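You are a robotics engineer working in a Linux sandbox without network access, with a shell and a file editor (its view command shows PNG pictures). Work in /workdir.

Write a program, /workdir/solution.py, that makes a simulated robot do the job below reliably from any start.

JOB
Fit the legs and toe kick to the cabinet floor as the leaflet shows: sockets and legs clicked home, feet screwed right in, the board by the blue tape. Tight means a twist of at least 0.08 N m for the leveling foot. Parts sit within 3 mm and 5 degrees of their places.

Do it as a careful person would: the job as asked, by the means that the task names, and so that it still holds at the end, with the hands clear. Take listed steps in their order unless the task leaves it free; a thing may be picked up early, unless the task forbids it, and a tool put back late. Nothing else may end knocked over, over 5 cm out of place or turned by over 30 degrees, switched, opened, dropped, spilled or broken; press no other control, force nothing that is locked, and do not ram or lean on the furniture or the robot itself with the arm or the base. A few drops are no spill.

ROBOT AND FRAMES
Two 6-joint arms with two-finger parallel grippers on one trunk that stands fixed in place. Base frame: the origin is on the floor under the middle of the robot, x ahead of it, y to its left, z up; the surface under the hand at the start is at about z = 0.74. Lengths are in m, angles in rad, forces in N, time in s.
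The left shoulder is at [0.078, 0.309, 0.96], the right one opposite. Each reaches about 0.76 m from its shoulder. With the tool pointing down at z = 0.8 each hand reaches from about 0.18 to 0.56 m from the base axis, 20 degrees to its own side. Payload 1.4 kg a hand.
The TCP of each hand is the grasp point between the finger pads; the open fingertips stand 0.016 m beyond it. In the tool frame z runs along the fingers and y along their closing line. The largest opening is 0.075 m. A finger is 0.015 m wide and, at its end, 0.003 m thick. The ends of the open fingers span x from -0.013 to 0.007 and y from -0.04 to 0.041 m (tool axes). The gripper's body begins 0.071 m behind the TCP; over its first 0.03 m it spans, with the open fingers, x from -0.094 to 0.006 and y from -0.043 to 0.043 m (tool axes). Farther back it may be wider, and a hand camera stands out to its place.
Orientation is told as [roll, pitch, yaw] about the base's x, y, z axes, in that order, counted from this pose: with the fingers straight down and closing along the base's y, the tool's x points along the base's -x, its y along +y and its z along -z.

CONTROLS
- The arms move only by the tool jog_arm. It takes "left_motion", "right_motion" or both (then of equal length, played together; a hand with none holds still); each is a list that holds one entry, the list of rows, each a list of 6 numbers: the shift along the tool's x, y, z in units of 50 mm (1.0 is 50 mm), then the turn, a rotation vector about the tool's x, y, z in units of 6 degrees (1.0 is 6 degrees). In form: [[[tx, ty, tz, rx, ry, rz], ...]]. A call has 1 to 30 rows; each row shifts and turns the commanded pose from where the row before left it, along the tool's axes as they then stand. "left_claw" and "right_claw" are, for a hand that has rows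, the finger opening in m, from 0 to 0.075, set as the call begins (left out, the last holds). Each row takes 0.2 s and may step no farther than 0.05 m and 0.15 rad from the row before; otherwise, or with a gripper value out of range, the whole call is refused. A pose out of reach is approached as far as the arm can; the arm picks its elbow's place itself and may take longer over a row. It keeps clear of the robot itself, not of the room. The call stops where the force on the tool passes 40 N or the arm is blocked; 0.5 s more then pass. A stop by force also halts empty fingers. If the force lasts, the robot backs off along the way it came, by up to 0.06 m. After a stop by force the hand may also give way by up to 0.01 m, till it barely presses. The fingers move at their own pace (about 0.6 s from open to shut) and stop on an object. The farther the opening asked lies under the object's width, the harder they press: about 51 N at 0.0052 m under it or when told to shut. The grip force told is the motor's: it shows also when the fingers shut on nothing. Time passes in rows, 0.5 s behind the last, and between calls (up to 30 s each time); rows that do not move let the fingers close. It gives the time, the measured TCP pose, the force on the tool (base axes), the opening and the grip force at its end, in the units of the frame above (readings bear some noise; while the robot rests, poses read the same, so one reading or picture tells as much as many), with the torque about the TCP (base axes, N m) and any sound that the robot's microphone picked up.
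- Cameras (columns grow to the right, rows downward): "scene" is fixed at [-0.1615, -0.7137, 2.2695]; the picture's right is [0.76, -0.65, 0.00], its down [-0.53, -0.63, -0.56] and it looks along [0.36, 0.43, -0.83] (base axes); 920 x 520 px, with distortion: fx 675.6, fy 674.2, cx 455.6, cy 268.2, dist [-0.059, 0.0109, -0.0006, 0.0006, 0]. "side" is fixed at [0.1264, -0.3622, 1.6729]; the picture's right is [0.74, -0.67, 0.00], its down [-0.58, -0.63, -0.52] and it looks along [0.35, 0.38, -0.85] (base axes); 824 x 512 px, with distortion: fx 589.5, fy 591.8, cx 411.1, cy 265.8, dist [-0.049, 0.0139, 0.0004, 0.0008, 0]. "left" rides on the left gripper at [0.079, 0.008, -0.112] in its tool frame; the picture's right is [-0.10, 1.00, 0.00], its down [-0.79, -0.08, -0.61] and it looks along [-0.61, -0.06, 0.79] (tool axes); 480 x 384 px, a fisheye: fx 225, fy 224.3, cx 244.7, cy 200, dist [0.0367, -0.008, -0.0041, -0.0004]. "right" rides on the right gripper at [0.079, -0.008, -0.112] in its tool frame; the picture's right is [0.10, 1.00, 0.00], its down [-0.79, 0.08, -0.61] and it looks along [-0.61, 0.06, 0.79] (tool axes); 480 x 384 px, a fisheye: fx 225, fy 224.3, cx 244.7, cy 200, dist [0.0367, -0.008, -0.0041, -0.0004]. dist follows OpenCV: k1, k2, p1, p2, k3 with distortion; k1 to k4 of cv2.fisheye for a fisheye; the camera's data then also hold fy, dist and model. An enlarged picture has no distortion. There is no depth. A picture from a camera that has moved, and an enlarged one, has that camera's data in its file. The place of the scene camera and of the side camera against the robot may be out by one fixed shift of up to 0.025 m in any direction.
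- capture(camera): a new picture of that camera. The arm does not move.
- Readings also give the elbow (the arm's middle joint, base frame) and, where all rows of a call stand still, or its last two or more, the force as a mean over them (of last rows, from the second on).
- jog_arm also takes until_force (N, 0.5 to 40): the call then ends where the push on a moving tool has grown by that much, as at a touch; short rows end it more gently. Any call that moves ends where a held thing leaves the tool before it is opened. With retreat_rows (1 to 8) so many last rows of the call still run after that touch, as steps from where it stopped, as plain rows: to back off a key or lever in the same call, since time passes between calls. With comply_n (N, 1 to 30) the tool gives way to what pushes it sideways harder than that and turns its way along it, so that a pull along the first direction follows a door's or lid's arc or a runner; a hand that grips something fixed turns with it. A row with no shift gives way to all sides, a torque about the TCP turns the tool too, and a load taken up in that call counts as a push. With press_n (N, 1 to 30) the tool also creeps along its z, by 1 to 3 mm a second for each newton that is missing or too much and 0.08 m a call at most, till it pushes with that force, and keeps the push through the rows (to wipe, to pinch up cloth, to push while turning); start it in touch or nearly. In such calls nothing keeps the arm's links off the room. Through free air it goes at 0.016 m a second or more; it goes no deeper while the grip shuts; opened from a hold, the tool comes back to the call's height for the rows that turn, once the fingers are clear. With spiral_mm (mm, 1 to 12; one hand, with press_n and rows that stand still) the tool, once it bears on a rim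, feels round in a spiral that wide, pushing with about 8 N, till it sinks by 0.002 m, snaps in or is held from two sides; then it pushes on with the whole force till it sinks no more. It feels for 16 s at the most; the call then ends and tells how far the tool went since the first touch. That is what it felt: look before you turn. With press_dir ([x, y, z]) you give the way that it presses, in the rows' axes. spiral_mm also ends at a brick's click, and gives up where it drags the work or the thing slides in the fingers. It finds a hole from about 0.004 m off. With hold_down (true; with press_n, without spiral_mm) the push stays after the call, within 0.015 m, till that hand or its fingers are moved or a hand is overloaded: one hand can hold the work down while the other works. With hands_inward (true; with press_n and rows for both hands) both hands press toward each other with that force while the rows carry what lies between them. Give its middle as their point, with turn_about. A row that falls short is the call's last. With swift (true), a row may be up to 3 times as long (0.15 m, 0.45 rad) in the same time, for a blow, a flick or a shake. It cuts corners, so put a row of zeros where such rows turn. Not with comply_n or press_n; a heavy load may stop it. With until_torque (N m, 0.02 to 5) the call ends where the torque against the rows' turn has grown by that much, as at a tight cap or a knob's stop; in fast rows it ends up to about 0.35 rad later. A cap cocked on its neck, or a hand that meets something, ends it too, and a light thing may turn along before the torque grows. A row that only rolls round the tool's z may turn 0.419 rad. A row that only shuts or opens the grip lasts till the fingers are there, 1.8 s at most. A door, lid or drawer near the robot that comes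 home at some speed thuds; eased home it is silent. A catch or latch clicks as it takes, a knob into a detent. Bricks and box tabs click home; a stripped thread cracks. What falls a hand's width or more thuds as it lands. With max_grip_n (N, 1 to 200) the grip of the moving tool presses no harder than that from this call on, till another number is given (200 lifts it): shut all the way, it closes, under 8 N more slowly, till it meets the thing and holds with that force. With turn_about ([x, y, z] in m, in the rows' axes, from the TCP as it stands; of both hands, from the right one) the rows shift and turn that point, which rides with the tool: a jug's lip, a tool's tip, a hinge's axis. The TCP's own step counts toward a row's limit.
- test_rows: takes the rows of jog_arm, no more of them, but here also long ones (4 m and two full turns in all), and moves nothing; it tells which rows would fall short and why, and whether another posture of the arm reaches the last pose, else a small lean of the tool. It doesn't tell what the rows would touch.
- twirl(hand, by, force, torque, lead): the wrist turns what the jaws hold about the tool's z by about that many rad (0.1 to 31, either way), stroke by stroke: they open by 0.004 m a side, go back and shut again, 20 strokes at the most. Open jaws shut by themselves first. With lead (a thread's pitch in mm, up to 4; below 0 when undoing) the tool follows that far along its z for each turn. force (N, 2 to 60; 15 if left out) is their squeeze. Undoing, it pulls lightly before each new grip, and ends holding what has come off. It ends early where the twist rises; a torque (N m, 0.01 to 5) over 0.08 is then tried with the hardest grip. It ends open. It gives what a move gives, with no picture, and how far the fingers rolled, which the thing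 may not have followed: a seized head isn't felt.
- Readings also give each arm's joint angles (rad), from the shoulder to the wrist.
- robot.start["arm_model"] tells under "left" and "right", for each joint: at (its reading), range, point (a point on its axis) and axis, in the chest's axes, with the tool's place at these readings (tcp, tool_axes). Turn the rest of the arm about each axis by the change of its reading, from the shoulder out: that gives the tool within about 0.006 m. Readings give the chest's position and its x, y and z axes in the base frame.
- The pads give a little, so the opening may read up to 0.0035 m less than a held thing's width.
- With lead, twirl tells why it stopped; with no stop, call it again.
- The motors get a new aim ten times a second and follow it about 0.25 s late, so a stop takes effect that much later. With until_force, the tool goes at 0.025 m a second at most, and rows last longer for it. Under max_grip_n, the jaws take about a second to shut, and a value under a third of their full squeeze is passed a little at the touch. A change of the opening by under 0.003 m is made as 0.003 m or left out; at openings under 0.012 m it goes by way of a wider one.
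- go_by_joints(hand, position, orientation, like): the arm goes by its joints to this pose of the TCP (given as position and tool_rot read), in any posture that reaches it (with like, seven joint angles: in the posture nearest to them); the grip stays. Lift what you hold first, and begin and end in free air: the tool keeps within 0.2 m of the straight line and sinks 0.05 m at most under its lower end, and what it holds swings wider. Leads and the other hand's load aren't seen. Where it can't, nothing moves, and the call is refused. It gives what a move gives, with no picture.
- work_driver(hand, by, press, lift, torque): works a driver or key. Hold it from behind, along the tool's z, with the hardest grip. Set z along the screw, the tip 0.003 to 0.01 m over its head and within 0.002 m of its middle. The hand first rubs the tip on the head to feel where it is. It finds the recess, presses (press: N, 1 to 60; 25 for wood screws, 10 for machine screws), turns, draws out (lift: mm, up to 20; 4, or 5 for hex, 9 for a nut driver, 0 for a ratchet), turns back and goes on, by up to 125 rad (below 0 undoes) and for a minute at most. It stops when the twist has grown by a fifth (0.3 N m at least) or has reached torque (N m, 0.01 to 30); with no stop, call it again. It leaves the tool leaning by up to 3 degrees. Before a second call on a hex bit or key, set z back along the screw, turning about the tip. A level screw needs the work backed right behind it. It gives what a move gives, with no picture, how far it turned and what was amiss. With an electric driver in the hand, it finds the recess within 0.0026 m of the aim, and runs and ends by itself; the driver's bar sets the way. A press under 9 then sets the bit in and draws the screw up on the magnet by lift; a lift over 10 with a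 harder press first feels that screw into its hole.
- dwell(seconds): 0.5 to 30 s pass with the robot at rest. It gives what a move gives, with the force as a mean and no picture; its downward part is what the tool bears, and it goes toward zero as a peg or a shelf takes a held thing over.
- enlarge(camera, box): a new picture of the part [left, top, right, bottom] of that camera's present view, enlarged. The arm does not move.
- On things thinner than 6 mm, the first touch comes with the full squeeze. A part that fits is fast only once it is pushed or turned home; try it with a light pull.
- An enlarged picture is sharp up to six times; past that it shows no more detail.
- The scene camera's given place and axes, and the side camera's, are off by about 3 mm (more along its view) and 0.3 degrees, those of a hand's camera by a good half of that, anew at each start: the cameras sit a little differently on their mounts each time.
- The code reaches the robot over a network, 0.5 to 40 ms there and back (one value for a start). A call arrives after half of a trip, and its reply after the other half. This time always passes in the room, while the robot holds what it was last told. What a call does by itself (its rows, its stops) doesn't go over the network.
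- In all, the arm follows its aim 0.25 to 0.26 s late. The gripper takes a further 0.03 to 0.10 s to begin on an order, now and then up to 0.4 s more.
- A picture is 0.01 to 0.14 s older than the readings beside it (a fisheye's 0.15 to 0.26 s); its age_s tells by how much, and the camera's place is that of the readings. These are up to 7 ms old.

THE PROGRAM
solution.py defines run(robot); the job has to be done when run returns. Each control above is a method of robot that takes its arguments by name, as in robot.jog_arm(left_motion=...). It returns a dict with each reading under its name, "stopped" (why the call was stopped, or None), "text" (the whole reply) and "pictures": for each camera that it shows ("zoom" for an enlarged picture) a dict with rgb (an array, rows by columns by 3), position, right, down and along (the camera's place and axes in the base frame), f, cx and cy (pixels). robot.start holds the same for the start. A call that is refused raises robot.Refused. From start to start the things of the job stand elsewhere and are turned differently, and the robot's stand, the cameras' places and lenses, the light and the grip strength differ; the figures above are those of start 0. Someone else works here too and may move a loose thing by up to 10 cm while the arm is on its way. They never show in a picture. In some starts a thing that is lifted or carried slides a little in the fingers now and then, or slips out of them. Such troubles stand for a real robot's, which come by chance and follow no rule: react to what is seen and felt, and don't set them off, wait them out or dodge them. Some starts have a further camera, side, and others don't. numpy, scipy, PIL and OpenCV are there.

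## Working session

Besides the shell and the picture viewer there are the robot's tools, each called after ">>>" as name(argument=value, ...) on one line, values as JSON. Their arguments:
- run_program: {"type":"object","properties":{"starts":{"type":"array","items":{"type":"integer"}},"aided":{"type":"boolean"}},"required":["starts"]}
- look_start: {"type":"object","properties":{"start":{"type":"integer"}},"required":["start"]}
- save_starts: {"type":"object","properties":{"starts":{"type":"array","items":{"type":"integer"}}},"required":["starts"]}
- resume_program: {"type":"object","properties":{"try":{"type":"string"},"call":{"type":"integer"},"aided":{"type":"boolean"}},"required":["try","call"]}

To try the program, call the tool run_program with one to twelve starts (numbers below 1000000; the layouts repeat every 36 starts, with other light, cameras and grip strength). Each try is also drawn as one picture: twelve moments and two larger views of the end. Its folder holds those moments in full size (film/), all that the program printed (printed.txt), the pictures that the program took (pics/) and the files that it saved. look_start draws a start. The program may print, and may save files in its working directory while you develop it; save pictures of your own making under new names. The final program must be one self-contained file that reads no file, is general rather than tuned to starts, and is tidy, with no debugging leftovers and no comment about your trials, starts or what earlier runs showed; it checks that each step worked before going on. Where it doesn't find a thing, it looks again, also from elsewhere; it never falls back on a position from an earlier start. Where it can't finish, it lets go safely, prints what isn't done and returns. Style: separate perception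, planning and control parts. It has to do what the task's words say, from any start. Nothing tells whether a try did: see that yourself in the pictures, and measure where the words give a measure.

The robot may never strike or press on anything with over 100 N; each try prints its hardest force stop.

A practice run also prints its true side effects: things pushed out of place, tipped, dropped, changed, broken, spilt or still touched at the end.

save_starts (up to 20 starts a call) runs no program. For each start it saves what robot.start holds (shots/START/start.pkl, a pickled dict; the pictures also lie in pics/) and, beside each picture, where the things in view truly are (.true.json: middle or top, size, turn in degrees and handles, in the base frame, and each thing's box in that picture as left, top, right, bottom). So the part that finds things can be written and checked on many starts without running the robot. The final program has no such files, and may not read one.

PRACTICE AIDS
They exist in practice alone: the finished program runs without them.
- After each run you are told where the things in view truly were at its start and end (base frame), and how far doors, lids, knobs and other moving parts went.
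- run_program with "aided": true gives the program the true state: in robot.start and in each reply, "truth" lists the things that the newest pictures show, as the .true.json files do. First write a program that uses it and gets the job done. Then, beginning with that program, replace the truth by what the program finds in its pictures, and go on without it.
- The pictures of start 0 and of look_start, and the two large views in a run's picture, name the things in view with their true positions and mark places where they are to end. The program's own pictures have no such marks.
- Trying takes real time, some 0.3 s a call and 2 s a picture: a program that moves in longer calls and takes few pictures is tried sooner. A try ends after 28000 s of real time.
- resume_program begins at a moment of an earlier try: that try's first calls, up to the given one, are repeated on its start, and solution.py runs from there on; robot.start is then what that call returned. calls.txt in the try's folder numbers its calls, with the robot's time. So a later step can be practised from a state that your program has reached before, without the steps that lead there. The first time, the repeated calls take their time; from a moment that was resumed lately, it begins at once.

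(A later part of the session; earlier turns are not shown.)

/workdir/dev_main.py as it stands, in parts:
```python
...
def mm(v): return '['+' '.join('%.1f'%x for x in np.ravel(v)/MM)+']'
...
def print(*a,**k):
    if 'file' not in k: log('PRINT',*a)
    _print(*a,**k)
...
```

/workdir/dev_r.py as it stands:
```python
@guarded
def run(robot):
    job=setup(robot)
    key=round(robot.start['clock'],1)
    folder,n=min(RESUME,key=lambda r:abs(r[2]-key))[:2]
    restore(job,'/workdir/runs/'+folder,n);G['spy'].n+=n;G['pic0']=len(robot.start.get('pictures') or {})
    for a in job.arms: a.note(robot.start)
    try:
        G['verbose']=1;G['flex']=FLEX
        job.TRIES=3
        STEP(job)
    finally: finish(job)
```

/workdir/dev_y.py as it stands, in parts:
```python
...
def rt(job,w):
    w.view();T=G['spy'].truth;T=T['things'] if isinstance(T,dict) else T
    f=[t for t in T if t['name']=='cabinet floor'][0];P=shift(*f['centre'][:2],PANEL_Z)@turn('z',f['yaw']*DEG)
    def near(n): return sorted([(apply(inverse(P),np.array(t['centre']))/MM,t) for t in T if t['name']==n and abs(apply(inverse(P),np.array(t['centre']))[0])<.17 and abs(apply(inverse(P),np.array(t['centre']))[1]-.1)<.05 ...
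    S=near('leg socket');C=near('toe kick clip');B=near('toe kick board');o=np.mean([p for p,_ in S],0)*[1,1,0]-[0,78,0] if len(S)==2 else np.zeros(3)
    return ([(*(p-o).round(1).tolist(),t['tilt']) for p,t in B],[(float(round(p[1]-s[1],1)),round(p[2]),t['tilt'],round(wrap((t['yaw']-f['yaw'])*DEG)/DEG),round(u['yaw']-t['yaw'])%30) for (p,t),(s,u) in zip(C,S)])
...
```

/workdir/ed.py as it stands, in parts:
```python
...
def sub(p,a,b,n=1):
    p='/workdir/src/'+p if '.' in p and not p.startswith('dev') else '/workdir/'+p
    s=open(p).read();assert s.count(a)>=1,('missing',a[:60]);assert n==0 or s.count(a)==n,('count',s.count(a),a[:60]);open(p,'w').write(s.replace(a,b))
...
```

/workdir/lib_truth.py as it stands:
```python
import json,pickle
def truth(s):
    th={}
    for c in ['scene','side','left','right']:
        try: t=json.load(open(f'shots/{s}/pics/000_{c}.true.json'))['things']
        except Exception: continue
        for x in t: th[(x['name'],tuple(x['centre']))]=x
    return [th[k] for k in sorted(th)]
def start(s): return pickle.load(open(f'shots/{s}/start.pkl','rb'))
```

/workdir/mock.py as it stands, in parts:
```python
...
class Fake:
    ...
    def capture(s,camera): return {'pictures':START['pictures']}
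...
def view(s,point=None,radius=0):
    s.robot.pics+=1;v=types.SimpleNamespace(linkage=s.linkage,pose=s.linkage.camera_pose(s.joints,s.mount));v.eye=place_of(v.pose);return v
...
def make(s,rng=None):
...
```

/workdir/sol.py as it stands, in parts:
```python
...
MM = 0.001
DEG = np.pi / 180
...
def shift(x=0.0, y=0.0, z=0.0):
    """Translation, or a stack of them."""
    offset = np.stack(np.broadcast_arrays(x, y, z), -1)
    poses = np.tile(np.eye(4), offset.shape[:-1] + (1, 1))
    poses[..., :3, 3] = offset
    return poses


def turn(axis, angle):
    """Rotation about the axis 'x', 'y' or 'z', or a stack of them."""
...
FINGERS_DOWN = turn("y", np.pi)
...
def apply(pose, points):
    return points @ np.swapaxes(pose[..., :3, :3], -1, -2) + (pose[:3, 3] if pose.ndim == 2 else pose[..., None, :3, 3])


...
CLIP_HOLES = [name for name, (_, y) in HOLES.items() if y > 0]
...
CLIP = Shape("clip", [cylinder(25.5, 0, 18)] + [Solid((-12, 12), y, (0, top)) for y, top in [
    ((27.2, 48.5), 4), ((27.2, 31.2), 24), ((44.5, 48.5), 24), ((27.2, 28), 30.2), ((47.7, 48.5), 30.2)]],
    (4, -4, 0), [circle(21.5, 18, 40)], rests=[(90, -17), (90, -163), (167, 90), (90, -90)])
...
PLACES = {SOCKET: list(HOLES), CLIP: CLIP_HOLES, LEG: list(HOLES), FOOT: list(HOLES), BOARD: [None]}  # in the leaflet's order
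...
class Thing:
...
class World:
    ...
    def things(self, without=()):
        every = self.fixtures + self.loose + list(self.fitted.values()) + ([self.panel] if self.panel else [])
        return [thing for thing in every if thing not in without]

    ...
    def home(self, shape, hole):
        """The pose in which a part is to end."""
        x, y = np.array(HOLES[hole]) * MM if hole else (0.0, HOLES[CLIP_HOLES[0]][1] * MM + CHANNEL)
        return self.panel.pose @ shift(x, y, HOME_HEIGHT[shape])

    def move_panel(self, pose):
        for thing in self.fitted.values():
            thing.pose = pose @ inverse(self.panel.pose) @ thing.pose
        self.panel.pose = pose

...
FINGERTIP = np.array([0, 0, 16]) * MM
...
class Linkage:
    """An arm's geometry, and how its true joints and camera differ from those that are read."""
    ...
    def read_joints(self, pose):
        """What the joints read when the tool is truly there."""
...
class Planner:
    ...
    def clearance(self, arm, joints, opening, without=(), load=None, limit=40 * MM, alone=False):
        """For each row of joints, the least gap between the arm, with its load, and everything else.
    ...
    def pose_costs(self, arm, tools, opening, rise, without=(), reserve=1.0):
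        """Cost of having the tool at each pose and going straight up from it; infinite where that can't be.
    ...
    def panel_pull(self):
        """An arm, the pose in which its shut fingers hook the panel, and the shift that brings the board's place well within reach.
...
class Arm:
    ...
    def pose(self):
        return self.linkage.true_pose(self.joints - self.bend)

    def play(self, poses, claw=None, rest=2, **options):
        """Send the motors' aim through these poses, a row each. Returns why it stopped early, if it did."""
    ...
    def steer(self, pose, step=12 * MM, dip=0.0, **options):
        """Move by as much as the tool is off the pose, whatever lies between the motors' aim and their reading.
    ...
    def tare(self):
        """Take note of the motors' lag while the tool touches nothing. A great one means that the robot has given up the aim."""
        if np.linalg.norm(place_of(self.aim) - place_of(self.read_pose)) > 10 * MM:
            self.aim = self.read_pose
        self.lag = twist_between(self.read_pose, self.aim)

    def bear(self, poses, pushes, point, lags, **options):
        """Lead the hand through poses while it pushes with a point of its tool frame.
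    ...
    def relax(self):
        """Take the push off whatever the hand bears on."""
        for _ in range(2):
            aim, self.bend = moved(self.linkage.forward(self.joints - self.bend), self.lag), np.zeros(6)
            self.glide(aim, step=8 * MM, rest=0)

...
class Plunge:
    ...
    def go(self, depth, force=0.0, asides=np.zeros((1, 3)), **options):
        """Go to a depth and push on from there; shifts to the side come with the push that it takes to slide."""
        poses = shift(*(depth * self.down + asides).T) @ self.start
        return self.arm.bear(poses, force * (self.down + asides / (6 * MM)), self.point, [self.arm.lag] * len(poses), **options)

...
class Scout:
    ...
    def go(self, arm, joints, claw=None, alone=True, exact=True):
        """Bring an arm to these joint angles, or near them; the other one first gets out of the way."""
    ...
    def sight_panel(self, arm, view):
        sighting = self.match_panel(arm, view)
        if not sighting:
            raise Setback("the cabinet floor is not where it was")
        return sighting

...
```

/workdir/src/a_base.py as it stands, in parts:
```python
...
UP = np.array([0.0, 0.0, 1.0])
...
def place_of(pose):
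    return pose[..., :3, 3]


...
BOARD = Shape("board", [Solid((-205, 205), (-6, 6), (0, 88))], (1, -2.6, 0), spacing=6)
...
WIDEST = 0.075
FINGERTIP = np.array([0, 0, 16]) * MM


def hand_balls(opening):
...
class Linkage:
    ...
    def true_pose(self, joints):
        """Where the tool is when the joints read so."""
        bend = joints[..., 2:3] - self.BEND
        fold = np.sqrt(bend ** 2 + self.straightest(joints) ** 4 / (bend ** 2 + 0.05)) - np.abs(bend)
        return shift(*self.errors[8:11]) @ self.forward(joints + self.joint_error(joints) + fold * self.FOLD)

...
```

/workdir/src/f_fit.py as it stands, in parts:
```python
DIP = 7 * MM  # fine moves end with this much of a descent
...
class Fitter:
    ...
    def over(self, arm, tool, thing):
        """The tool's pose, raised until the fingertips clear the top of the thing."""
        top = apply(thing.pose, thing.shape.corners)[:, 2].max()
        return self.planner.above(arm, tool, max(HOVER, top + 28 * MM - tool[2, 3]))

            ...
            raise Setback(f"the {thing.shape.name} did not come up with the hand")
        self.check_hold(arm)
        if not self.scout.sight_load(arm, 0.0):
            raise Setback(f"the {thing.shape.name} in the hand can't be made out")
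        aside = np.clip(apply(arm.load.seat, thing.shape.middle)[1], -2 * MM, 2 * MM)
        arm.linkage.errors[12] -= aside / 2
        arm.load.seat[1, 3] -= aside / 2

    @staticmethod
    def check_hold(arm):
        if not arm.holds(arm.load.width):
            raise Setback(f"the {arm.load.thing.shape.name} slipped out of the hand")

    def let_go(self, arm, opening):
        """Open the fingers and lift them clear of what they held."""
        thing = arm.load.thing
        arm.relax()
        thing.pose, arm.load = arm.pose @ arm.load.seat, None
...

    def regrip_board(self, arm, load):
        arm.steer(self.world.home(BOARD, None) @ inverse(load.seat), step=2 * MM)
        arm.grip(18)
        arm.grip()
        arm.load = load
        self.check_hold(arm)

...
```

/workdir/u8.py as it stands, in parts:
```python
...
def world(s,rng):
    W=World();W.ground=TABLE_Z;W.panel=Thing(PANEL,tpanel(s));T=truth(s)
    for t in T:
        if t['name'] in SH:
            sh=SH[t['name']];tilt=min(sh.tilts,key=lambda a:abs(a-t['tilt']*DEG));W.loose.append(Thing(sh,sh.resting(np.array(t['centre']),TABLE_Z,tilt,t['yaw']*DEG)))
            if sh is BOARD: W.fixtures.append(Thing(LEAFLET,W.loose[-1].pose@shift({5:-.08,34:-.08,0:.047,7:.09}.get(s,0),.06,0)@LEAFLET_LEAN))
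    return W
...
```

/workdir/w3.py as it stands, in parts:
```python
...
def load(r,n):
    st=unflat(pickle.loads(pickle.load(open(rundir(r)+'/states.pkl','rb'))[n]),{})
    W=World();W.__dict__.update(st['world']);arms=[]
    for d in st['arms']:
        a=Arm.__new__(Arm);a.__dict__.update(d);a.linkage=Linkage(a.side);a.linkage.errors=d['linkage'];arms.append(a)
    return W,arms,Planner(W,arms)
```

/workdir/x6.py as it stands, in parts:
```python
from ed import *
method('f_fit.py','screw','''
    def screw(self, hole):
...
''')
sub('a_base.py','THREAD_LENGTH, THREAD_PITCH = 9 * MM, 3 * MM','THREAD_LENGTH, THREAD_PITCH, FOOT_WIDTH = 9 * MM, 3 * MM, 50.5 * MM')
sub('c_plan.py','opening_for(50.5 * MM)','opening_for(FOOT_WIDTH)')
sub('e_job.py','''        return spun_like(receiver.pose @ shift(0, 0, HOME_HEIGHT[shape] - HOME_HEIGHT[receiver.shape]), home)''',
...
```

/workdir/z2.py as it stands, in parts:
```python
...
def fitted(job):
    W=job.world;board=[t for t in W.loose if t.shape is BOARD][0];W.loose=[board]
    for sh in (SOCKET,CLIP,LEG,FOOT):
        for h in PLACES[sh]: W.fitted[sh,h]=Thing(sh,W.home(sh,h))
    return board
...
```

```bash
cd /workdir; cat dev_main.py; cat dev_1.py; cat mock.py | head -80; python - <<'E'
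from lib_truth import *
for s in range(36):
    T=truth(s);f=[t for t in T if t['name']=='cabinet floor'][0];b=[t for t in T if t['name']=='toe kick board']
    print(s,[round(x*1000) for x in f['centre'][:2]],f['yaw'],[[round(x*1000) for x in t['centre'][:2]]+[t['yaw']] for t in b],end=' | ' if s%2==0 else '\n')
E
```

```text
import io,functools,os
LOG=open('log.txt','w');G={}
def log(*a):
    s=G.get('spy');print('%4d %6.1f'%((s.n,s.clock) if s else (0,0)),*a,file=LOG,flush=True)
def mm(v): return '['+' '.join('%.1f'%x for x in np.ravel(v)/MM)+']'
def dg(v): return '['+' '.join('%.1f'%x for x in np.ravel(v)/DEG)+']'
def tw(a,b): t=twist_between(a,b);return mm(t[:3])+dg(t[3:])
def brief(x):
    if isinstance(x,Arm): return x.side
    if isinstance(x,Shape): return x.name
    if isinstance(x,Thing): return '%s@%s/%.0f'%(x.shape.name,mm(x.middle),lean_of(x.pose)/DEG)
    if isinstance(x,Move): return '%s %s c%.1f lean%.0f al%.0f %s'%(x.arm.side,brief(x.thing),x.cost,np.arccos(-(x.thing.pose@x.grasp)[2,2].clip(-1,1))/DEG,np.arccos(-x.grasp[2,2].clip(-1,1))/DEG,'final' if x.final else 'stage'+mm(place_of(x.goal)))
    if isinstance(x,(str,int,bool)): return str(x)
    if isinstance(x,float): return '%.4f'%x
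    return ''
def trace(cls,name,after=None,before=True):
    f=getattr(cls,name)
    @functools.wraps(f)
    def g(self,*a,**k):
        if before: log(name,*[b for b in map(brief,a) if b])
        r=f(self,*a,**k)
        if after:
            t=after(self,r,*a)
            if t: log('   ',name,'>',t)
        return r
    setattr(cls,name,g)
SHAPES={s.name:s for s in (CLIP_RING,CLIP_CHANNEL,PANEL,SOCKET,LEG,FOOT,CLIP,BOARD,LEAFLET,RACK,ROBOT_BEAM,HAND,LINK)}
class Pk(pickle.Pickler):
    def persistent_id(s,o):
        if isinstance(o,Shape): return o.name
        if isinstance(o,Spy): return 'spy'
        if isinstance(o,View) : return 'view'
class Up(pickle.Unpickler):
    def persistent_load(s,i): return G['spy'] if i=='spy' else None if i=='view' else SHAPES[i]
    def find_class(s,m,n): return globals()[n] if n in globals() and m.split('.')[0] not in('numpy','builtins') else super().find_class(m,n)
def state(job):
    return dict(world=job.world.__dict__,arms=[{**a.__dict__,'linkage':a.linkage.errors} for a in job.arms])
def flat(o):
    if isinstance(o,(Thing,Load)):
        if id(o) not in flat.seen: flat.seen[id(o)]=('OBJ',type(o).__name__,id(o),{k:flat(v) for k,v in o.__dict__.items()})
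        return flat.seen[id(o)]
    if isinstance(o,Shape): return ('SHAPE',o.name)
    if isinstance(o,(Spy,View)): return None
    if isinstance(o,dict): return ('DICT',[(flat(k),flat(v)) for k,v in o.items()])
    if isinstance(o,list): return [flat(v) for v in o]
    if isinstance(o,tuple): return ('TUP',[flat(v) for v in o])
    return o
def unflat(o,seen):
    if isinstance(o,list): return [unflat(v,seen) for v in o]
    if not isinstance(o,tuple): return o
    if o[0]=='SHAPE': return SHAPES[o[1]]
    if o[0]=='DICT': return {unflat(k,seen):unflat(v,seen) for k,v in o[1]}
    if o[0]=='TUP': return tuple(unflat(v,seen) for v in o[1])
    if o[2] not in seen: seen[o[2]]=globals()[o[1]](**{k:unflat(v,seen) for k,v in o[3].items()})
    return seen[o[2]]
STATES={};CALLS=[]
def checkpoint(job,tag=''):
    flat.seen={};STATES[G['spy'].n]=pickle.dumps(flat(state(job)));pickle.dump(STATES,open('states.pkl','wb'));log('CHECKPOINT',tag)
def restore(job,folder,n):
    st=unflat(pickle.loads(pickle.load(open(folder+'/states.pkl','rb'))[n]),{})
    job.world.__dict__.update(st['world'])
    for a,d in zip(job.arms,st['arms']):
        a.linkage.errors=d['linkage']
        for k in d:
            if k not in('robot','linkage','lens'): setattr(a,k,d[k])
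_cap=Spy.__getattr__
def _spy(s,name):
    g=_cap(s,name)
    def h(**k):
        r=g(**k)
        if name in('capture','enlarge'): s.cam=k['camera']
        elif r.get('stopped') or r.get('heard'): log('      !',str(r.get('stopped'))[15:75],'|',r.get('heard'),[r.get(h+'_force') for h in('left','right') if h+'_motion' in k] if r.get('heard') else '')
        if name=='jog_arm' and 'job' in G:
            a=[a for a in G['job'].arms if a.side+'_motion' in k][0];CALLS.append((s.n,a.side,a.aim,k,{x:y for x,y in r.items() if x.startswith(a.side) or x in('stopped','heard')},sys._getframe(3).f_code.co_name))
        return r
    return h
Spy.__getattr__=_spy
def pic(): return '#%d'%(G['spy'].npic+G.get('pic0',0))
VIEWS=[]
_locate=locate
def locate(view,shape,guess,cov,others=()):
    s=_locate(view,shape,guess,cov,others)
    if G.get('verbose'):
        log('      see',pic(),shape.name,'m%.2f d%.2f v%.2f'%(s.match,s.detail,s.in_view),tw(guess@shift(*shape.middle),s.pose@shift(*shape.middle)))
        VIEWS.append(dict(n=G['spy'].n,pic=G['spy'].npic+G.get('pic0',0),side='left' if view.linkage.sense<0 else 'right',errors=view.linkage.errors.copy(),mount=view.mount,width=[a.width for a in G['job'].arms if a.linkage is view.linkage][0],shape=shape.name,guess=guess.copy(),cov=cov,pose=s.pose.copy(),others=[(o.shape.name,o.pose.copy()) for o in others]))
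    return s
_print=print
def print(*a,**k):
    if 'file' not in k: log('PRINT',*a)
    _print(*a,**k)
def tru(job,hole,names=('leveling foot','cabinet leg','leg socket','toe kick clip')):
    T=G['spy'].truth
    if not T: return ''
    T=T['things'] if isinstance(T,dict) else T
    f=[t for t in T if t['name']=='cabinet floor']
    if f: G['tp']=f[0]
    f=G.get('tp')
    if not f: return ''
    P=shift(*f['centre'][:2],PANEL_Z)@turn('z',f['yaw']*DEG);out=[]
    for t in T:
        p=apply(inverse(P),np.array(t['centre']))/MM
        if hole is None:
            if t['name']=='toe kick board': out.append('board%s t%s y%.0f'%(mm(p*MM),t['tilt'],wrap((t['yaw']-f['yaw'])*DEG)/DEG))
        elif t['name'] in names and np.hypot(*(p[:2]-HOLES[hole]))<25:
            out.append('%s(%.0f %.0f %.0f t%s y%.0f)'%(t['name'].split()[-1],*(p[:2]-HOLES[hole]),p[2],t['tilt'],wrap((t['yaw']-f['yaw'])*DEG)/DEG))
    return ' T:'+' '.join(out)
def true_seat(arm):
    T=G['spy'].truth
    if not T or not arm.load: return ''
    T=T['things'] if isinstance(T,dict) else T
    th=arm.load.thing;c=[t for t in T if t['name'].split()[-1]==th.shape.name]
    if not c: return ''
    t=min(c,key=lambda t:np.linalg.norm(t['centre']-th.middle))
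    return ' T%s t%s/%.0f'%(mm(t['centre']-th.middle),t['tilt'],lean_of(th.pose)/DEG)
def setup(robot):
    spy=G['spy']=Spy(robot);job=G['job']=Job(spy)
    for n in('take','press_again','set_down','rake','pull_panel','insert','screw','let_go','back_off','put_aside','take_board','insert_board','tighten_with_clip','straighten','lift_off'):
        if hasattr(Fitter,n): trace(Fitter,n)
    trace(Fitter,'stroke',lambda s,r,c,hole,*a:'%.0f tw %.2f add %.2f'%(s.world.turned[hole]/DEG,c.twists[-1],c.added_twist),False)
    trace(Fitter,'foot_height',lambda s,r,arm,hole,*a:'h %.1f off%s'%(r/MM,mm(apply(inverse(s.world.home(FOOT,hole)),s.world.fitted[FOOT,hole].middle)[:2]))+tru(job,hole),False)
    trace(Fitter,'leave',None)
    trace(Scout,'height_of_fitted',lambda s,r,arm,shape,hole,*a:'' if shape is FOOT else 'h %s'%(r and round(r/MM,1))+tru(job,hole),False)
    trace(Arm,'unwind')
    trace(Crank,'miss',lambda s,r,*a:'@%.0f '%(s.angle/DEG)+mm(r[:3])+dg(r[3:]),False)
    trace(Crank,'swing',lambda s,r,*a:s.push and '@%.0f F%s T%s'%(s.angle/DEG,s.arm.force.round(0),s.arm.torque),False)
    def after_go(s,r,depth,force=0,*a):
        t='%.1f/%.0fN%s d %.1f off%s F%s T%s'%(depth/MM,force,' wig' if a else '',s.depth/MM,tw(shift(*s.depth*s.down)@s.start@shift(*s.point),s.arm.pose@shift(*s.point)),s.arm.force.round(0),s.arm.torque)
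        if G.get('flex') and force>=10:
            v=s.arm.view();W=job.world;g=W.panel.pose;x=_locate(v,PANEL,g,camera_doubt(v,place_of(g),5,1.5),job.scout.in_the_way(s.arm))
            true=g@inverse(x.pose)@s.arm.linkage.true_pose(s.arm.joints);t+=' cam'+tw(s.arm.pose,true)
            G.setdefault('FLEX',[]).append((s.arm.side,s.arm.linkage.errors.copy(),s.arm.joints,true,s.arm.force,s.arm.torque,force,x.match,s.point));pickle.dump(G['FLEX'],open('flex.pkl','wb'))
        return t
    trace(Plunge,'go',after_go,False)
    trace(Fitter,'close_in',lambda s,r,arm,th,g,*a:tw(th.pose@g,arm.pose),False)
    trace(Scout,'gauge',lambda s,r,arm,hole,*a:tw(spun_like(r,arm.load.thing.pose) if arm.load.thing.shape.round else r,arm.load.thing.pose)+' rl%.1f'%(lean_of(r,s.world.panel.pose)/DEG)+tru(job,hole),False)
    f4=Scout.sight_load
    def sight_load(s,arm,margin,*a):
        old=arm.load.seat.copy();r=f4(s,arm,margin,*a);mid=shift(*arm.load.thing.shape.middle)
        if not r or np.abs(old-arm.load.seat).max()>1e-6: log('   seat',margin,r,tw(old@mid,arm.load.seat@mid),true_seat(arm))
        return r
    Scout.sight_load=sight_load
    trace(Scout,'check_panel',lambda s,r:mm(place_of(s.world.panel.pose))+'%.1f'%(yaw_of(s.world.panel.pose)/DEG),False)
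    trace(Arm,'grip',lambda s,r,*a:'w %.1f'%(s.width/MM),False)
    for n in('find_missing','learn_ends','find_board','find_panel','check_panel'): trace(Scout,n,lambda s,r,*a:'',n!='learn_ends')
    f=Job.bring
    def bring(self,shape,hole,*a):
        checkpoint(self,'%s %s'%(shape.name,hole));return f(self,shape,hole,*a)
    Job.bring=bring
    trace(Scout,'clip_turn',lambda s,r,w,hole:('None' if r is None else '%.1f'%(r/DEG))+' @%.0f'%(s.world.turned[hole]/DEG)+tru(job,hole,('toe kick clip','leveling foot')),False)
    trace(Scout,'post_watcher',lambda s,r,arm,p,*a:mm(apply(inverse(s.world.panel.pose),place_of(r.pose@r.mount))),False)
    trace(Scout,'gauge_board',lambda s,r,b,*a:tw(np.eye(4),inverse(s.world.home(BOARD,None))@b.pose)+tru(job,None) if b in s.world.fitted.values() else '',False)
    trace(Scout,'gauge_held_board',lambda s,r,arm,*w:tw(np.eye(4),inverse(r)@arm.load.thing.pose)+' F'+str(arm.force.round(0))+tru(job,None),False)
    def after_fb(s,r,*a):
        return tw(np.eye(4),inverse(s.world.panel.pose)@r.pose)+tru(job,None)
    trace(Scout,'find_board',after_fb,False)
    f3=Job.fit_board
    def fit_board(self,*a): checkpoint(job,'board');return f3(self,*a)
    Job.fit_board=fit_board
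    f2=Fitter.screw
    def screw(self,*a): checkpoint(job,'screw');return f2(self,*a)
    Fitter.screw=screw
    return job
def finish(job):
    checkpoint(job,'end');pickle.dump(VIEWS,open('views.pkl','wb'));pickle.dump(CALLS,open('calls.pkl','wb'))
    _print('t %.0f n %d fitted %d'%(G['spy'].clock,G['spy'].n,len(job.world.fitted)))
@guarded
def run(robot):
    job=setup(robot)
    try:
        if job.persist(job.prepare):
            for t in job.world.loose: log(brief(t),t.ends_known)
            log('panel',mm(place_of(job.world.panel.pose)),'%.1f'%(yaw_of(job.world.panel.pose)/DEG))
            G['verbose']=1;checkpoint(job,'room')
            if job.persist(job.make_room): job.work()
        if not job.persist(job.withdraw): job.give_up()
        job.report()
    finally: finish(job)
# kinematic mock: python mock.py "[layouts]" [verbose]
import sys,os,types,pickle,time
os.environ['OMP_NUM_THREADS']='1'
from lib_truth import truth
src=open('/workdir/sol.py').read()
M=types.ModuleType('m');sys.modules['m']=M;exec(compile(src,'sol.py','exec'),M.__dict__)
from m import *
np.set_printoptions(precision=3,suppress=True,linewidth=200)
SH={'leg socket':SOCKET,'cabinet leg':LEG,'leveling foot':FOOT,'toe kick clip':CLIP,'toe kick board':BOARD}
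START=pickle.load(open('/workdir/shots/0/start.pkl','rb'))
class Fake:
    Refused=KeyError
    def __init__(s):
        s.start=START;s.t=0;s.n=0;s.pics=0;s.arms={}
    def capture(s,camera): return {'pictures':START['pictures']}
    def jog_arm(s,**k):
        h='left' if 'left_motion' in k else 'right';a=s.arms[h];T=a.aim.copy();rows=k[h+'_motion'][0];assert len(rows)<=30
        for r in rows:
            assert np.linalg.norm(r[:3])<=1.0001 and np.linalg.norm(r[3:])*6*DEG<=.15
            S=shift(*np.array(r[:3])*.05);S[:3,:3]=Rotation.from_rotvec(np.array(r[3:])*6*DEG).as_matrix();T=T@S
        q=np.clip(a.linkage.backward(T),Linkage.LOW,Linkage.HIGH);T=a.linkage.forward(q);s.t+=.2*len(rows)+.5;s.n+=1
        return {h+'_position':T[:3,3],h+'_tool_rot':Rotation.from_matrix((T@FINGERS_DOWN)[:3,:3]).as_euler('xyz'),h+'_force':[0,0,0],h+'_wrist_torque':[0,0,0],h+'_width':k.get(h+'_claw',a.width),'stopped':None}
def view(s,point=None,radius=0):
    s.robot.pics+=1;v=types.SimpleNamespace(linkage=s.linkage,pose=s.linkage.camera_pose(s.joints,s.mount));v.eye=place_of(v.pose);return v
Arm.view=view
def press(s,*a,**k): s.arm.clicks+=1
Plunge.press=press
_grip=Arm.grip
WID=[.04]
_pb=Fitter.pinch_board
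def pb(s,*a): WID[0]=.0119;return _pb(s,*a)
Fitter.pinch_board=pb
_sz=Fitter.seize
def sz(s,*a): WID[0]=.04;return _sz(s,*a)
Fitter.seize=sz
Scout.board_is_home=lambda s,b,e:s.gauge_left_board(b,e) is not None
def grip(s,*a): _grip(s,*a);s.width=WID[0]
Arm.grip=grip;Arm.holds=lambda s,w:s.width==WID[0]
M.locate=lambda v,sh,g,c,o=():Sighting(g.copy(),doubt(.2,.1),1,1,1)
M.refine=lambda v,sh,p,g,c,o=():Sighting(g.copy(),doubt(.2,.1),1,1,1)
def ct(s,w,h): return wrap(2*DEG-max(0,s.world.turned[h]-1085*DEG))
Scout.clip_turn=ct
_h=Scout.height_of_fitted
def hf(s,arm,shape,hole,*a,**k):
    if shape is FOOT: s.world.fitted[shape,hole].pose=s.world.home(shape,hole)@shift(0,0,max(0,.009*(1-s.world.turned[hole]/(6*np.pi))))
    return _h(s,arm,shape,hole,*a,**k)
Scout.height_of_fitted=hf
Crank.added_twist=property(lambda s:.2*(s.height==0 and len(s.twists)>28 or s.push==0 and s.height==0))
LOST=[]
_lose=World.lose
def lose(s,t): t.shape is BOARD or LOST.append(t);_lose(s,t)
Scout.find_board=lambda s,touched=0:s.world.at_hand(BOARD)[0]
World.lose=lose
def fm(s,*a,**k):
    s.world.loose+=LOST;LOST.clear();s.world.last_seen=None
Scout.find_missing=fm;Scout.look_into=lambda *a:None
LINE=[]
def note(cls,name,f):
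    g=getattr(cls,name)
    def h(s,*a,**k):
        LINE.append(f(s,*a));return g(s,*a,**k)
    setattr(cls,name,h)
ang=lambda T:np.arccos(-T[2,2].clip(-1,1))/DEG
note(Fitter,'take',lambda s,m:m.thing.shape.name[0].upper()+m.arm.side[0]+('%.0f'%ang(m.grasp) if m.final else '%.0f'%ang(m.thing.pose@m.grasp)+('_' if m.goal[2,2]<.5 else '^')))
note(Fitter,'rake',lambda s,t,a,tool,d:'RAKE-%s%s%.0f/%.0f'%(t.shape.name,a.side[0],ang(tool),np.linalg.norm(d)/MM))
note(Fitter,'take_board',lambda s,m,g,f:'B%s x%.0f p%.0f sk%.0f ln%.0f'%(m.arm.side[0],m.grasp[0,3]/MM,ang(m.grasp),np.linalg.norm(rotation_vector(g@inverse(m.grasp)))/DEG,np.arccos(m.goal[2,2].clip(-1,1))/DEG))
note(Fitter,'pull_panel',lambda s,a,tool,d:'Pull%s%.0f/%.0f'%(a.side[0],ang(tool),np.linalg.norm(d)/MM))
Scout.check_panel=lambda s:None
_st=Planner.stroke
def st(s,f):
    a,g,sw=r=_st(s,f);LINE.append('(%s%.0f/%.0f)'%(a.side[0],ang(g),sw/DEG));return r
Planner.stroke=st
M.print=lambda *a:LINE.append('<<'+' '.join(map(str,a))+'>>')
def make(s,rng=None):
    r=Fake();job=Job(r);r.arms={a.side:a for a in job.arms};W=job.world;W.ground=TABLE_Z;T=truth(s)
    f=[t for t in T if t['name']=='cabinet floor'][0];W.panel=Thing(PANEL,shift(*f['centre'][:2],PANEL_Z)@turn('z',f['yaw']*DEG))
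    for t in T:
        if t['name'] in SH:
            sh=SH[t['name']];tilt=min(sh.rests,key=lambda a:abs(lean_of(a)-t['tilt']*DEG));tilt=sh.rests[np.random.randint(1,4) if t['centre'][0]>.5 else 3] if sh is CLIP and os.environ.get('FLIP') else tilt;W.loose.append(Thing(sh,sh.resting(np.array(t['centre']),TABLE_Z,tilt,t['yaw']*DEG)))
            if sh is BOARD: W.fixtures.append(Thing(LEAFLET,W.loose[-1].pose@shift({5:-.08,34:-.08,0:.047,7:.09}.get(s,0),.06,0)@LEAFLET_LEAN))
0 [462, 115] -92.0 [[667, 138, -90.0]] | 1 [369, 237] -89.0 [[568, 220, -90.0]]
2 [366, 84] -88.0 [[568, 70, -90.0]] | 3 [383, 55] -87.0 [[568, 70, -90.0]]
4 [377, 174] -96.0 [[568, 170, -90.0]] | 5 [465, 119] -90.0 [[668, 120, -90.0]]
6 [335, 173] -87.0 [[518, 170, -90.0]] | 7 [379, 379] -44.0 [[506, 563, -39.0]]
8 [425, 168] -97.0 [[618, 170, -90.0]] | 9 [376, 76] -93.0 [[568, 70, -90.0]]
10 [479, 10] -94.0 [[668, 20, -90.0]] | 11 [380, 276] -89.0 [[567, 281, -90.0]]
12 [435, 168] -90.0 [[618, 170, -90.0]] | 13 [367, 72] -89.0 [[568, 70, -90.0]]
14 [375, 202] -92.0 [[568, 220, -90.0]] | 15 [496, 189] -91.0 [[668, 170, -90.0]]
16 [371, 66] -87.0 [[568, 70, -90.0]] | 17 [223, 473] -43.0 [[352, 593, -45.0]]
18 [493, 105] -89.0 [[668, 120, -90.0]] | 19 [431, 75] -89.0 [[646, 95, -90.0]]
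20 [434, 180] -93.0 [[618, 170, -90.0]] | 21 [474, 74] -94.0 [[668, 70, -90.0]]
22 [421, 59] -89.0 [[618, 70, -90.0]] | 23 [471, 154] -94.0 [[693, 147, -90.0]]
24 [438, 51] -90.0 [[618, 70, -90.0]] | 25 [343, 208] -89.0 [[518, 220, -90.0]]
26 [339, 66] -93.0 [[518, 70, -90.0]] | 27 [493, 21] -89.0 [[695, 10, -90.0]]
28 [483, 116] -89.0 [[668, 120, -90.0]] | 29 [395, 113] -90.0 [[613, 147, -89.0]]
30 [369, 162] -89.0 [[568, 170, -90.0]] | 31 [349, 85] -91.0 [[568, 70, -90.0]]
32 [358, 203] -88.0 [[568, 220, -90.0]] | 33 [382, 101] -92.0 [[568, 120, -90.0]]
34 [384, 281] -94.0 [[568, 270, -90.0]] | 35 [431, 76] -84.0 [[618, 70, -90.0]]
```

```bash
cd /workdir; cp -r src src_bak10; tail -n +81 mock.py; cat > x43.py <<'E'
import sys
sys.argv=[sys.argv[0],'[]']
exec(open('mock.py').read())
def ring_push(self,arm,hole):
    clip=self.world.fitted[CLIP,hole];home=self.world.home(CLIP,hole)
    choices=np.array(list(itertools.product((0,-15,15,-30,30),range(-45,46,15),range(20,71,10),range(-120,121,30))))*DEG
    side,heading,pitch,roll=choices.T
    tools=turn('z',np.pi/2+heading)@turn('y',-pitch)@FINGERS_DOWN@turn('z',roll)@shift(*-FINGERTIP)
    reach=apply(tools,np.array([(x,y,16) for x in(-6,7) for y in(-3,3)])*MM)[...,1].max(1)
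    tools=home@turn('z',side)@shift(0,-25.5*MM-reach,9*MM)@tools
    costs=self.pose_costs(arm,shift(*-5*MM*home[:3,1])@tools,0.0,12*MM)+(side/(15*DEG))**2
    k=costs.argmin();j=arm.linkage.read_joints(tools[k])
    return costs[k],tools[k],choices[k]/DEG,j
for s in range(36):
    job=make(s);job=job[0] if isinstance(job,tuple) else job;W=job.world
    p=job.planner.panel_pull()
    if p: W.move_panel(shift(*p[2])@W.panel.pose)
    W.loose=[]
    for sh,hs in PLACES.items():
        for h in hs: W.fitted[sh,h]=Thing(sh,W.home(sh,h))
    out=[];J=[]
    for a,h in zip(job.arms,CLIP_HOLES):
        c,t,ch,j=ring_push(job.planner,a,h);out.append('%.1f %s b%.2f'%(c,ch.round().astype(int),j[2]-Linkage.BEND));J.append(j)
    for a,j in zip(job.arms,J): a.joints=j
    print(s,*out,'gap',[round(job.planner.clearance(a,a.joints[None],0,without=W.things())[0]/MM) for a in job.arms])
E
OMP_NUM_THREADS=1 python x43.py
```

```text
    rack=find_rack(W.panel,W.at_hand(SOCKET))
    if rack is not None: W.fixtures+=[Thing(RACK,rack),Thing(RACK,rack@shift(RACK_SPAN,0,0))]
    if rng is not None:
        for a in job.arms: L=a.linkage;L.errors=rng.normal(size=17)*Linkage.ERROR_SIZE*.9;L.errors[8:11]=0;L.errors[8:11]=place_of(L.forward(L.USUAL)-L.true_pose(L.USUAL))
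    return job
if __name__=='__main__':
  for s in eval(sys.argv[1]):
    t0=time.time();LINE.clear();job=make(s,np.random.default_rng(s+int(sys.argv[3])) if len(sys.argv)>3 else None);job.TRIES=3
    job.persist(job.make_room);job.work();job.persist(job.withdraw)
    L=LINE if len(sys.argv)>2 and sys.argv[2]=='1' else [x for x in LINE if x[0] in'<BP' or 'RAKE' in x]
    print(s,'fit',len(job.world.fitted),'n%d t%.0f'%(job.arms[0].robot.n,job.arms[0].robot.t),*L,'%.0fs'%(time.time()-t0),flush=True)
0 1.6 [ 0  0 30 60] b1.83 1.6 [  0   0  30 -60] b1.26 gap [30, 30]
1 1.6 [  0   0  30 -60] b2.09 1.6 [   0    0   20 -120] b0.86 gap [30, 31]
2 1.6 [ 0  0 30 60] b2.16 1.6 [  0   0  30 -60] b1.68 gap [30, 30]
3 1.6 [ 0  0 30 60] b2.04 1.6 [  0   0  30 -60] b1.72 gap [30, 30]
4 1.6 [  0   0  30 -60] b2.05 1.6 [   0    0   20 -120] b1.24 gap [30, 31]
5 1.6 [ 0  0 30 60] b1.82 1.6 [  0   0  30 -60] b1.20 gap [30, 30]
6 1.6 [  0   0  30 -60] b2.36 1.6 [   0    0   20 -120] b1.38 gap [30, 31]
7 1.6 [ 0  0 30 60] b2.31 inf [   0  -45   20 -120] b-1.83 gap [30, -15]
8 1.6 [  0   0  30 -60] b1.82 1.6 [   0    0   20 -120] b1.08 gap [30, 31]
9 1.6 [ 0  0 30 60] b2.07 1.6 [  0   0  30 -60] b1.69 gap [30, 30]
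10 1.6 [ 0  0 30 60] b1.65 1.6 [  0   0  30 -60] b1.64 gap [30, 30]
11 1.6 [  0   0  30 -60] b1.96 1.6 [  0  30  30 -60] b0.97 gap [30, 30]
12 1.6 [  0   0  30 -60] b1.89 1.6 [  0   0  30 -60] b1.02 gap [30, 30]
13 1.6 [ 0  0 30 60] b2.13 1.6 [  0   0  30 -60] b1.73 gap [30, 30]
14 1.6 [  0   0  30 -60] b2.08 1.6 [   0    0   20 -120] b1.08 gap [30, 31]
15 1.6 [  0   0  30 -60] b1.74 1.6 [  0   0  30 -60] b0.74 gap [30, 30]
16 1.6 [ 0  0 30 60] b2.11 1.6 [  0   0  30 -60] b1.72 gap [30, 30]
17 1.6 [  0   0  30 -60] b2.16 inf [   0  -45   20 -120] b-2.15 gap [30, -40]
18 1.6 [ 0  0 30 60] b1.79 1.6 [  0   0  30 -60] b1.23 gap [30, 30]
19 1.6 [ 0  0 30 60] b1.86 1.6 [  0   0  30 -60] b1.46 gap [30, 30]
20 1.6 [  0   0  30 -60] b1.83 1.6 [   0    0   20 -120] b0.95 gap [30, 31]
21 1.6 [ 0  0 30 60] b1.80 1.6 [  0   0  30 -60] b1.46 gap [30, 30]
22 1.6 [ 0  0 30 60] b1.88 1.6 [  0   0  30 -60] b1.56 gap [30, 30]
23 1.6 [  0   0  30 -60] b1.81 1.6 [   0    0   20 -120] b1.06 gap [30, 31]
24 1.6 [ 0  0 30 60] b1.78 1.6 [  0   0  30 -60] b1.52 gap [30, 30]
25 1.6 [  0   0  30 -60] b2.25 1.6 [   0    0   20 -120] b1.17 gap [30, 31]
26 1.6 [ 0  0 30 60] b2.20 1.6 [   0    0   20 -120] b1.85 gap [30, 31]
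27 1.6 [ 0  0 30 60] b1.64 1.6 [  0   0  30 -60] b1.52 gap [30, 30]
28 1.6 [ 0  0 30 60] b1.81 1.6 [  0   0  30 -60] b1.19 gap [30, 30]
29 1.6 [ 0  0 30 60] b2.06 1.6 [  0   0  30 -60] b1.47 gap [30, 30]
30 1.6 [  0   0  30 -60] b2.20 1.6 [   0    0   20 -120] b1.33 gap [30, 31]
31 1.6 [ 0  0 30 60] b2.21 1.6 [  0   0  30 -60] b1.75 gap [30, 30]
32 1.6 [  0   0  30 -60] b2.21 1.6 [   0    0   20 -120] b1.14 gap [30, 31]
33 1.6 [ 0  0 30 60] b2.09 1.6 [  0   0  30 -60] b1.57 gap [30, 30]
34 1.6 [  0   0  30 -60] b1.85 1.6 [  0  30  30 -60] b0.95 gap [30, 30]
35 1.6 [ 0  0 30 60] b1.90 1.6 [  0   0  30 -60] b1.42 gap [30, 30]
```

```bash
cd /workdir; cat > e2.py <<'E'
from ed import *
sub('c_plan.py','''    @staticmethod
    def above(arm, tool, rise):''','''    def ring_touch(self, arm, hole):
        """The pose, in the frame of a clip's home, in which the arm's shut fingertips touch the back of its ring; None if there is none."""
        home = self.world.home(CLIP, hole)
        choices = np.array(list(itertools.product((0, -15, 15), range(-45, 46, 15), range(20, 71, 10), range(-120, 121, 30))))
        side, heading, pitch, roll = choices.T * DEG
        tools = turn("z", np.pi / 2 + heading) @ turn("y", -pitch) @ FINGERS_DOWN @ turn("z", roll)
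        corners = apply(tools, SHUT_TIPS)
        weights = np.exp(corners[..., 1:2] / MM)
        tips = (weights * corners).sum(1) / weights.sum(1)
        tools = turn("z", side) @ shift(*(np.array([0, -25.5, 13]) * MM - tips).T) @ tools
        costs = self.pose_costs(arm, home @ shift(0, -5 * MM, -5 * MM) @ tools, 0.0, 15 * MM) + (side / (15 * DEG)) ** 2 + 0.3 * heading ** 2
        return tools[costs.argmin()] if np.isfinite(costs.min()) else None

    @staticmethod
    def above(arm, tool, rise):''')
sub('a_base.py','''FINGERTIP = np.array([0, 0, 16]) * MM
''','''FINGERTIP = np.array([0, 0, 16]) * MM
SHUT_TIPS = np.array(list(itertools.product((-6, 7), (-3, 3), (16,)))) * MM
''')
sub('f_fit.py','''    def regrip_board(self''','''    def square_clips(self, touches, push=3.0, slide=8, say=lambda *a: None):
        """With a hand at each, stroke both rings down onto their flanges while pushing them out against their sockets."""
        places = {}
        for (arm, hole), touch in touches.items():
            self.scout.go(arm, arm.linkage.read_joints(self.world.home(CLIP, hole) @ shift(0, -15 * MM, 12 * MM) @ touch), 0.0, alone=False)
            for back in (8 * MM, 5 * MM):
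                self.scout.sight_panel(arm, arm.view())
                arm.steer(self.world.home(CLIP, hole) @ shift(0, -back, 0) @ touch, 5 * MM, DIP)
            arm.tare()
            places[arm] = self.world.home(CLIP, hole) @ touch
        outward = self.world.panel.pose[:3, 1]
        say('near', places)
        for depths, down in (([0, 0], 0), (np.linspace(0, slide * 0.7, 6), 0.5), (np.linspace(slide * 0.7, slide, 3), 0.5)):
            for arm, place in places.items():
                arm.bear(shift(0, 0, -np.array(depths) * MM) @ place, [push * (outward - down * UP)] * len(depths), FINGERTIP, [arm.lag] * len(depths))
            say('push', places)
        for arm in places:
            start = arm.pose
            arm.bear([shift(*-back * outward - 1 * MM * UP) @ start for back in np.array([3, 6, 10, 15]) * MM], np.zeros((4, 3)), FINGERTIP, [arm.lag] * 4)
        say('back', places)

    def regrip_board(self''')
E
python e2.py; cat > dev_x.py <<'E'
RESUME=[('039_start11',253,370.0)]
FLEX=False
def STEP(job):
    G['verbose']=0;F,S,W=job.fitter,job.scout,job.world;arm=job.holder;w=[a for a in job.arms if a is not arm][0];board=arm.load.thing
    arm.relax();arm.play([],claw=38*MM,rest=8);arm.load=None;board.pose=W.home(BOARD,None)@turn('x',-5*DEG);W.loose.append(board)
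    arm.steer(F.over(arm,arm.pose,board),step=6*MM);print('left',rt(job,w))
    def say(tag,places):
        s=[tag]
        for a,p in places.items(): s+=[mm((place_of(a.linkage.true_pose(a.joints))-place_of(p))@W.panel.pose[:3,:3]),str((a.force@W.panel.pose[:3,:3]).round())]
        G['spy'].capture(camera='scene');T=G['spy'].truth
        try: s.append(rt(job,type('X',(),dict(view=lambda s:0))()))
        except Exception as e: s.append(repr(e))
        print(*s)
    touches={(a,h):job.planner.ring_touch(a,h) for a,h in zip(job.arms,CLIP_HOLES)}
    for push in (3,2):
        F.square_clips(touches,push,8,say)
        for a in job.arms: a.view()
E
cat dev_f.py dev_x.py dev_r.py > dev_y.py; ./dv.sh dev_y.py
```

```text
(no output)
```

>>> resume_program(try="039_start11", call=253, aided=true)

```text
start 11: the program ran to its end; ended at 441 s after 57 calls; force stops 0; side effects: none; picture: runs/045_start11/film.png
truly, at the start (base frame, m): cabinet floor middle [0.38, 0.276, 0.749], turned -89.0 degrees; toe kick clip middle [0.33, -0.102, 0.755], turned -80.0 degrees; toe kick clip middle [0.447, -0.115, 0.755], turned -105.0 degrees; toe kick board middle [0.567, 0.281, 0.784], turned -90.0 degrees; leg socket middle [0.273, 0.538, 0.763], turned -90.0 degrees; cabinet leg middle [0.249, 0.644, 0.756], turned -5.0 degrees; leveling foot middle [0.445, -0.206, 0.759], turned -47.0 degrees; leg socket middle [0.358, 0.538, 0.763], turned -90.0 degrees; cabinet leg middle [0.367, 0.622, 0.756], turned 22.0 degrees; leveling foot middle [0.638, 0.022, 0.759], turned -5.0 degrees; leg socket middle [0.443, 0.538, 0.763], turned -90.0 degrees; cabinet leg middle [0.479, 0.603, 0.756], turned 115.0 degrees; leveling foot middle [0.229, -0.004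, 0.759], turned 121.0 degrees; leg socket middle [0.528, 0.538, 0.763], turned -90.0 degrees; cabinet leg middle [0.597, 0.616, 0.756], turned -76.0 degrees; leveling foot middle [0.61, -0.122, 0.759], turned -61.0 degrees
truly, at the end (base frame, m): cabinet floor middle [0.38, 0.276, 0.749], turned -89.0 degrees; toe kick clip middle [0.468, 0.432, 0.778], turned -89.0 degrees; toe kick clip middle [0.474, 0.122, 0.778], turned -89.0 degrees; toe kick board middle [0.498, 0.278, 0.81], turned -89.0 degrees; leg socket middle [0.462, 0.122, 0.767], turned -165.0 degrees; cabinet leg middle [0.249, 0.644, 0.756], turned -5.0 degrees; leveling foot middle [0.445, -0.206, 0.759], turned -47.0 degrees; leg socket middle [0.456, 0.432, 0.767], turned -103.0 degrees; cabinet leg middle [0.367, 0.622, 0.756], turned 22.0 degrees; leveling foot middle [0.638, 0.022, 0.759], turned -5.0 degrees; leg socket middle [0.443, 0.538, 0.763], turned -90.0 degrees; cabinet leg middle [0.479, 0.603, 0.756], turned 115.0 degrees; leveling foot middle [0.229, -0.004, 0.759], turned 121.0 degrees; leg socket middle [0.528, 0.538, 0.763], turned -90.0 degrees; cabinet leg middle [0.597, 0.616, 0.756], turned -76.0 degrees; leveling foot middle [0.61, -0.122, 0.759], turned -61.0 degrees
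left 121 52 t8 c11/4,12/5
near [-0.5 -5.1 -0.5] [0. 0. 2.] [0.1 -4.5 0.6] [ 0. -0.  1.] 121 52 t8 c11/4,12/5
push [-2.8 4.1 2.5] [-0. -5.  1.] [-0.4 1.7 0.7] [ 4. -6.  1.] 118 52 t5 c12/5,12/5
push [-2.3 3.2 -4.9] [-0. -2.  1.] [1.1 1.3 -6.8] [-0. -1.  1.] 118 52 t4 c12/4,12/2
push [-2.5 3.6 -7.1] [-0. -2.  2.] [1.0 1.5 -8.9] [ 3. -5.  2.] 117 53 t2 c12/2,12/1
back [-1.6 -11.5 -11.1] [-0.  2. -1.] [2.2 -12.8 -12.5] [-2.  3. -1.] 117 52 t2 c12/2,12/2
near [-0.4 -5.9 0.1] [-0. -0.  1.] [0.4 -4.7 0.2] [ 3. -3.  1.] 117 52 t2 c12/2,12/2
push [-0.6 3.9 1.3] [ 0. -3.  1.] [-0.8 1.3 0.4] [ 3. -4.  0.] 117 52 t2 c12/2,12/2
push [-0.3 3.5 -4.0] [ 0. -1.  1.] [0.0 0.9 -6.4] [ 2. -3.  1.] 117 53 t1 c12/1,12/1
push [-0.1 3.6 -7.0] [-0. -1.  1.] [-0.0 0.8 -8.7] [ 1. -2.  1.] 117 53 t1 c12/1,12/1
back [1.9 -12.4 -10.8] [-1.  2. -1.] [0.1 -13.6 -12.7] [-4.  3. -1.] 117 52 t2 c12/2,12/2
t 440 n 310 fitted 12
```

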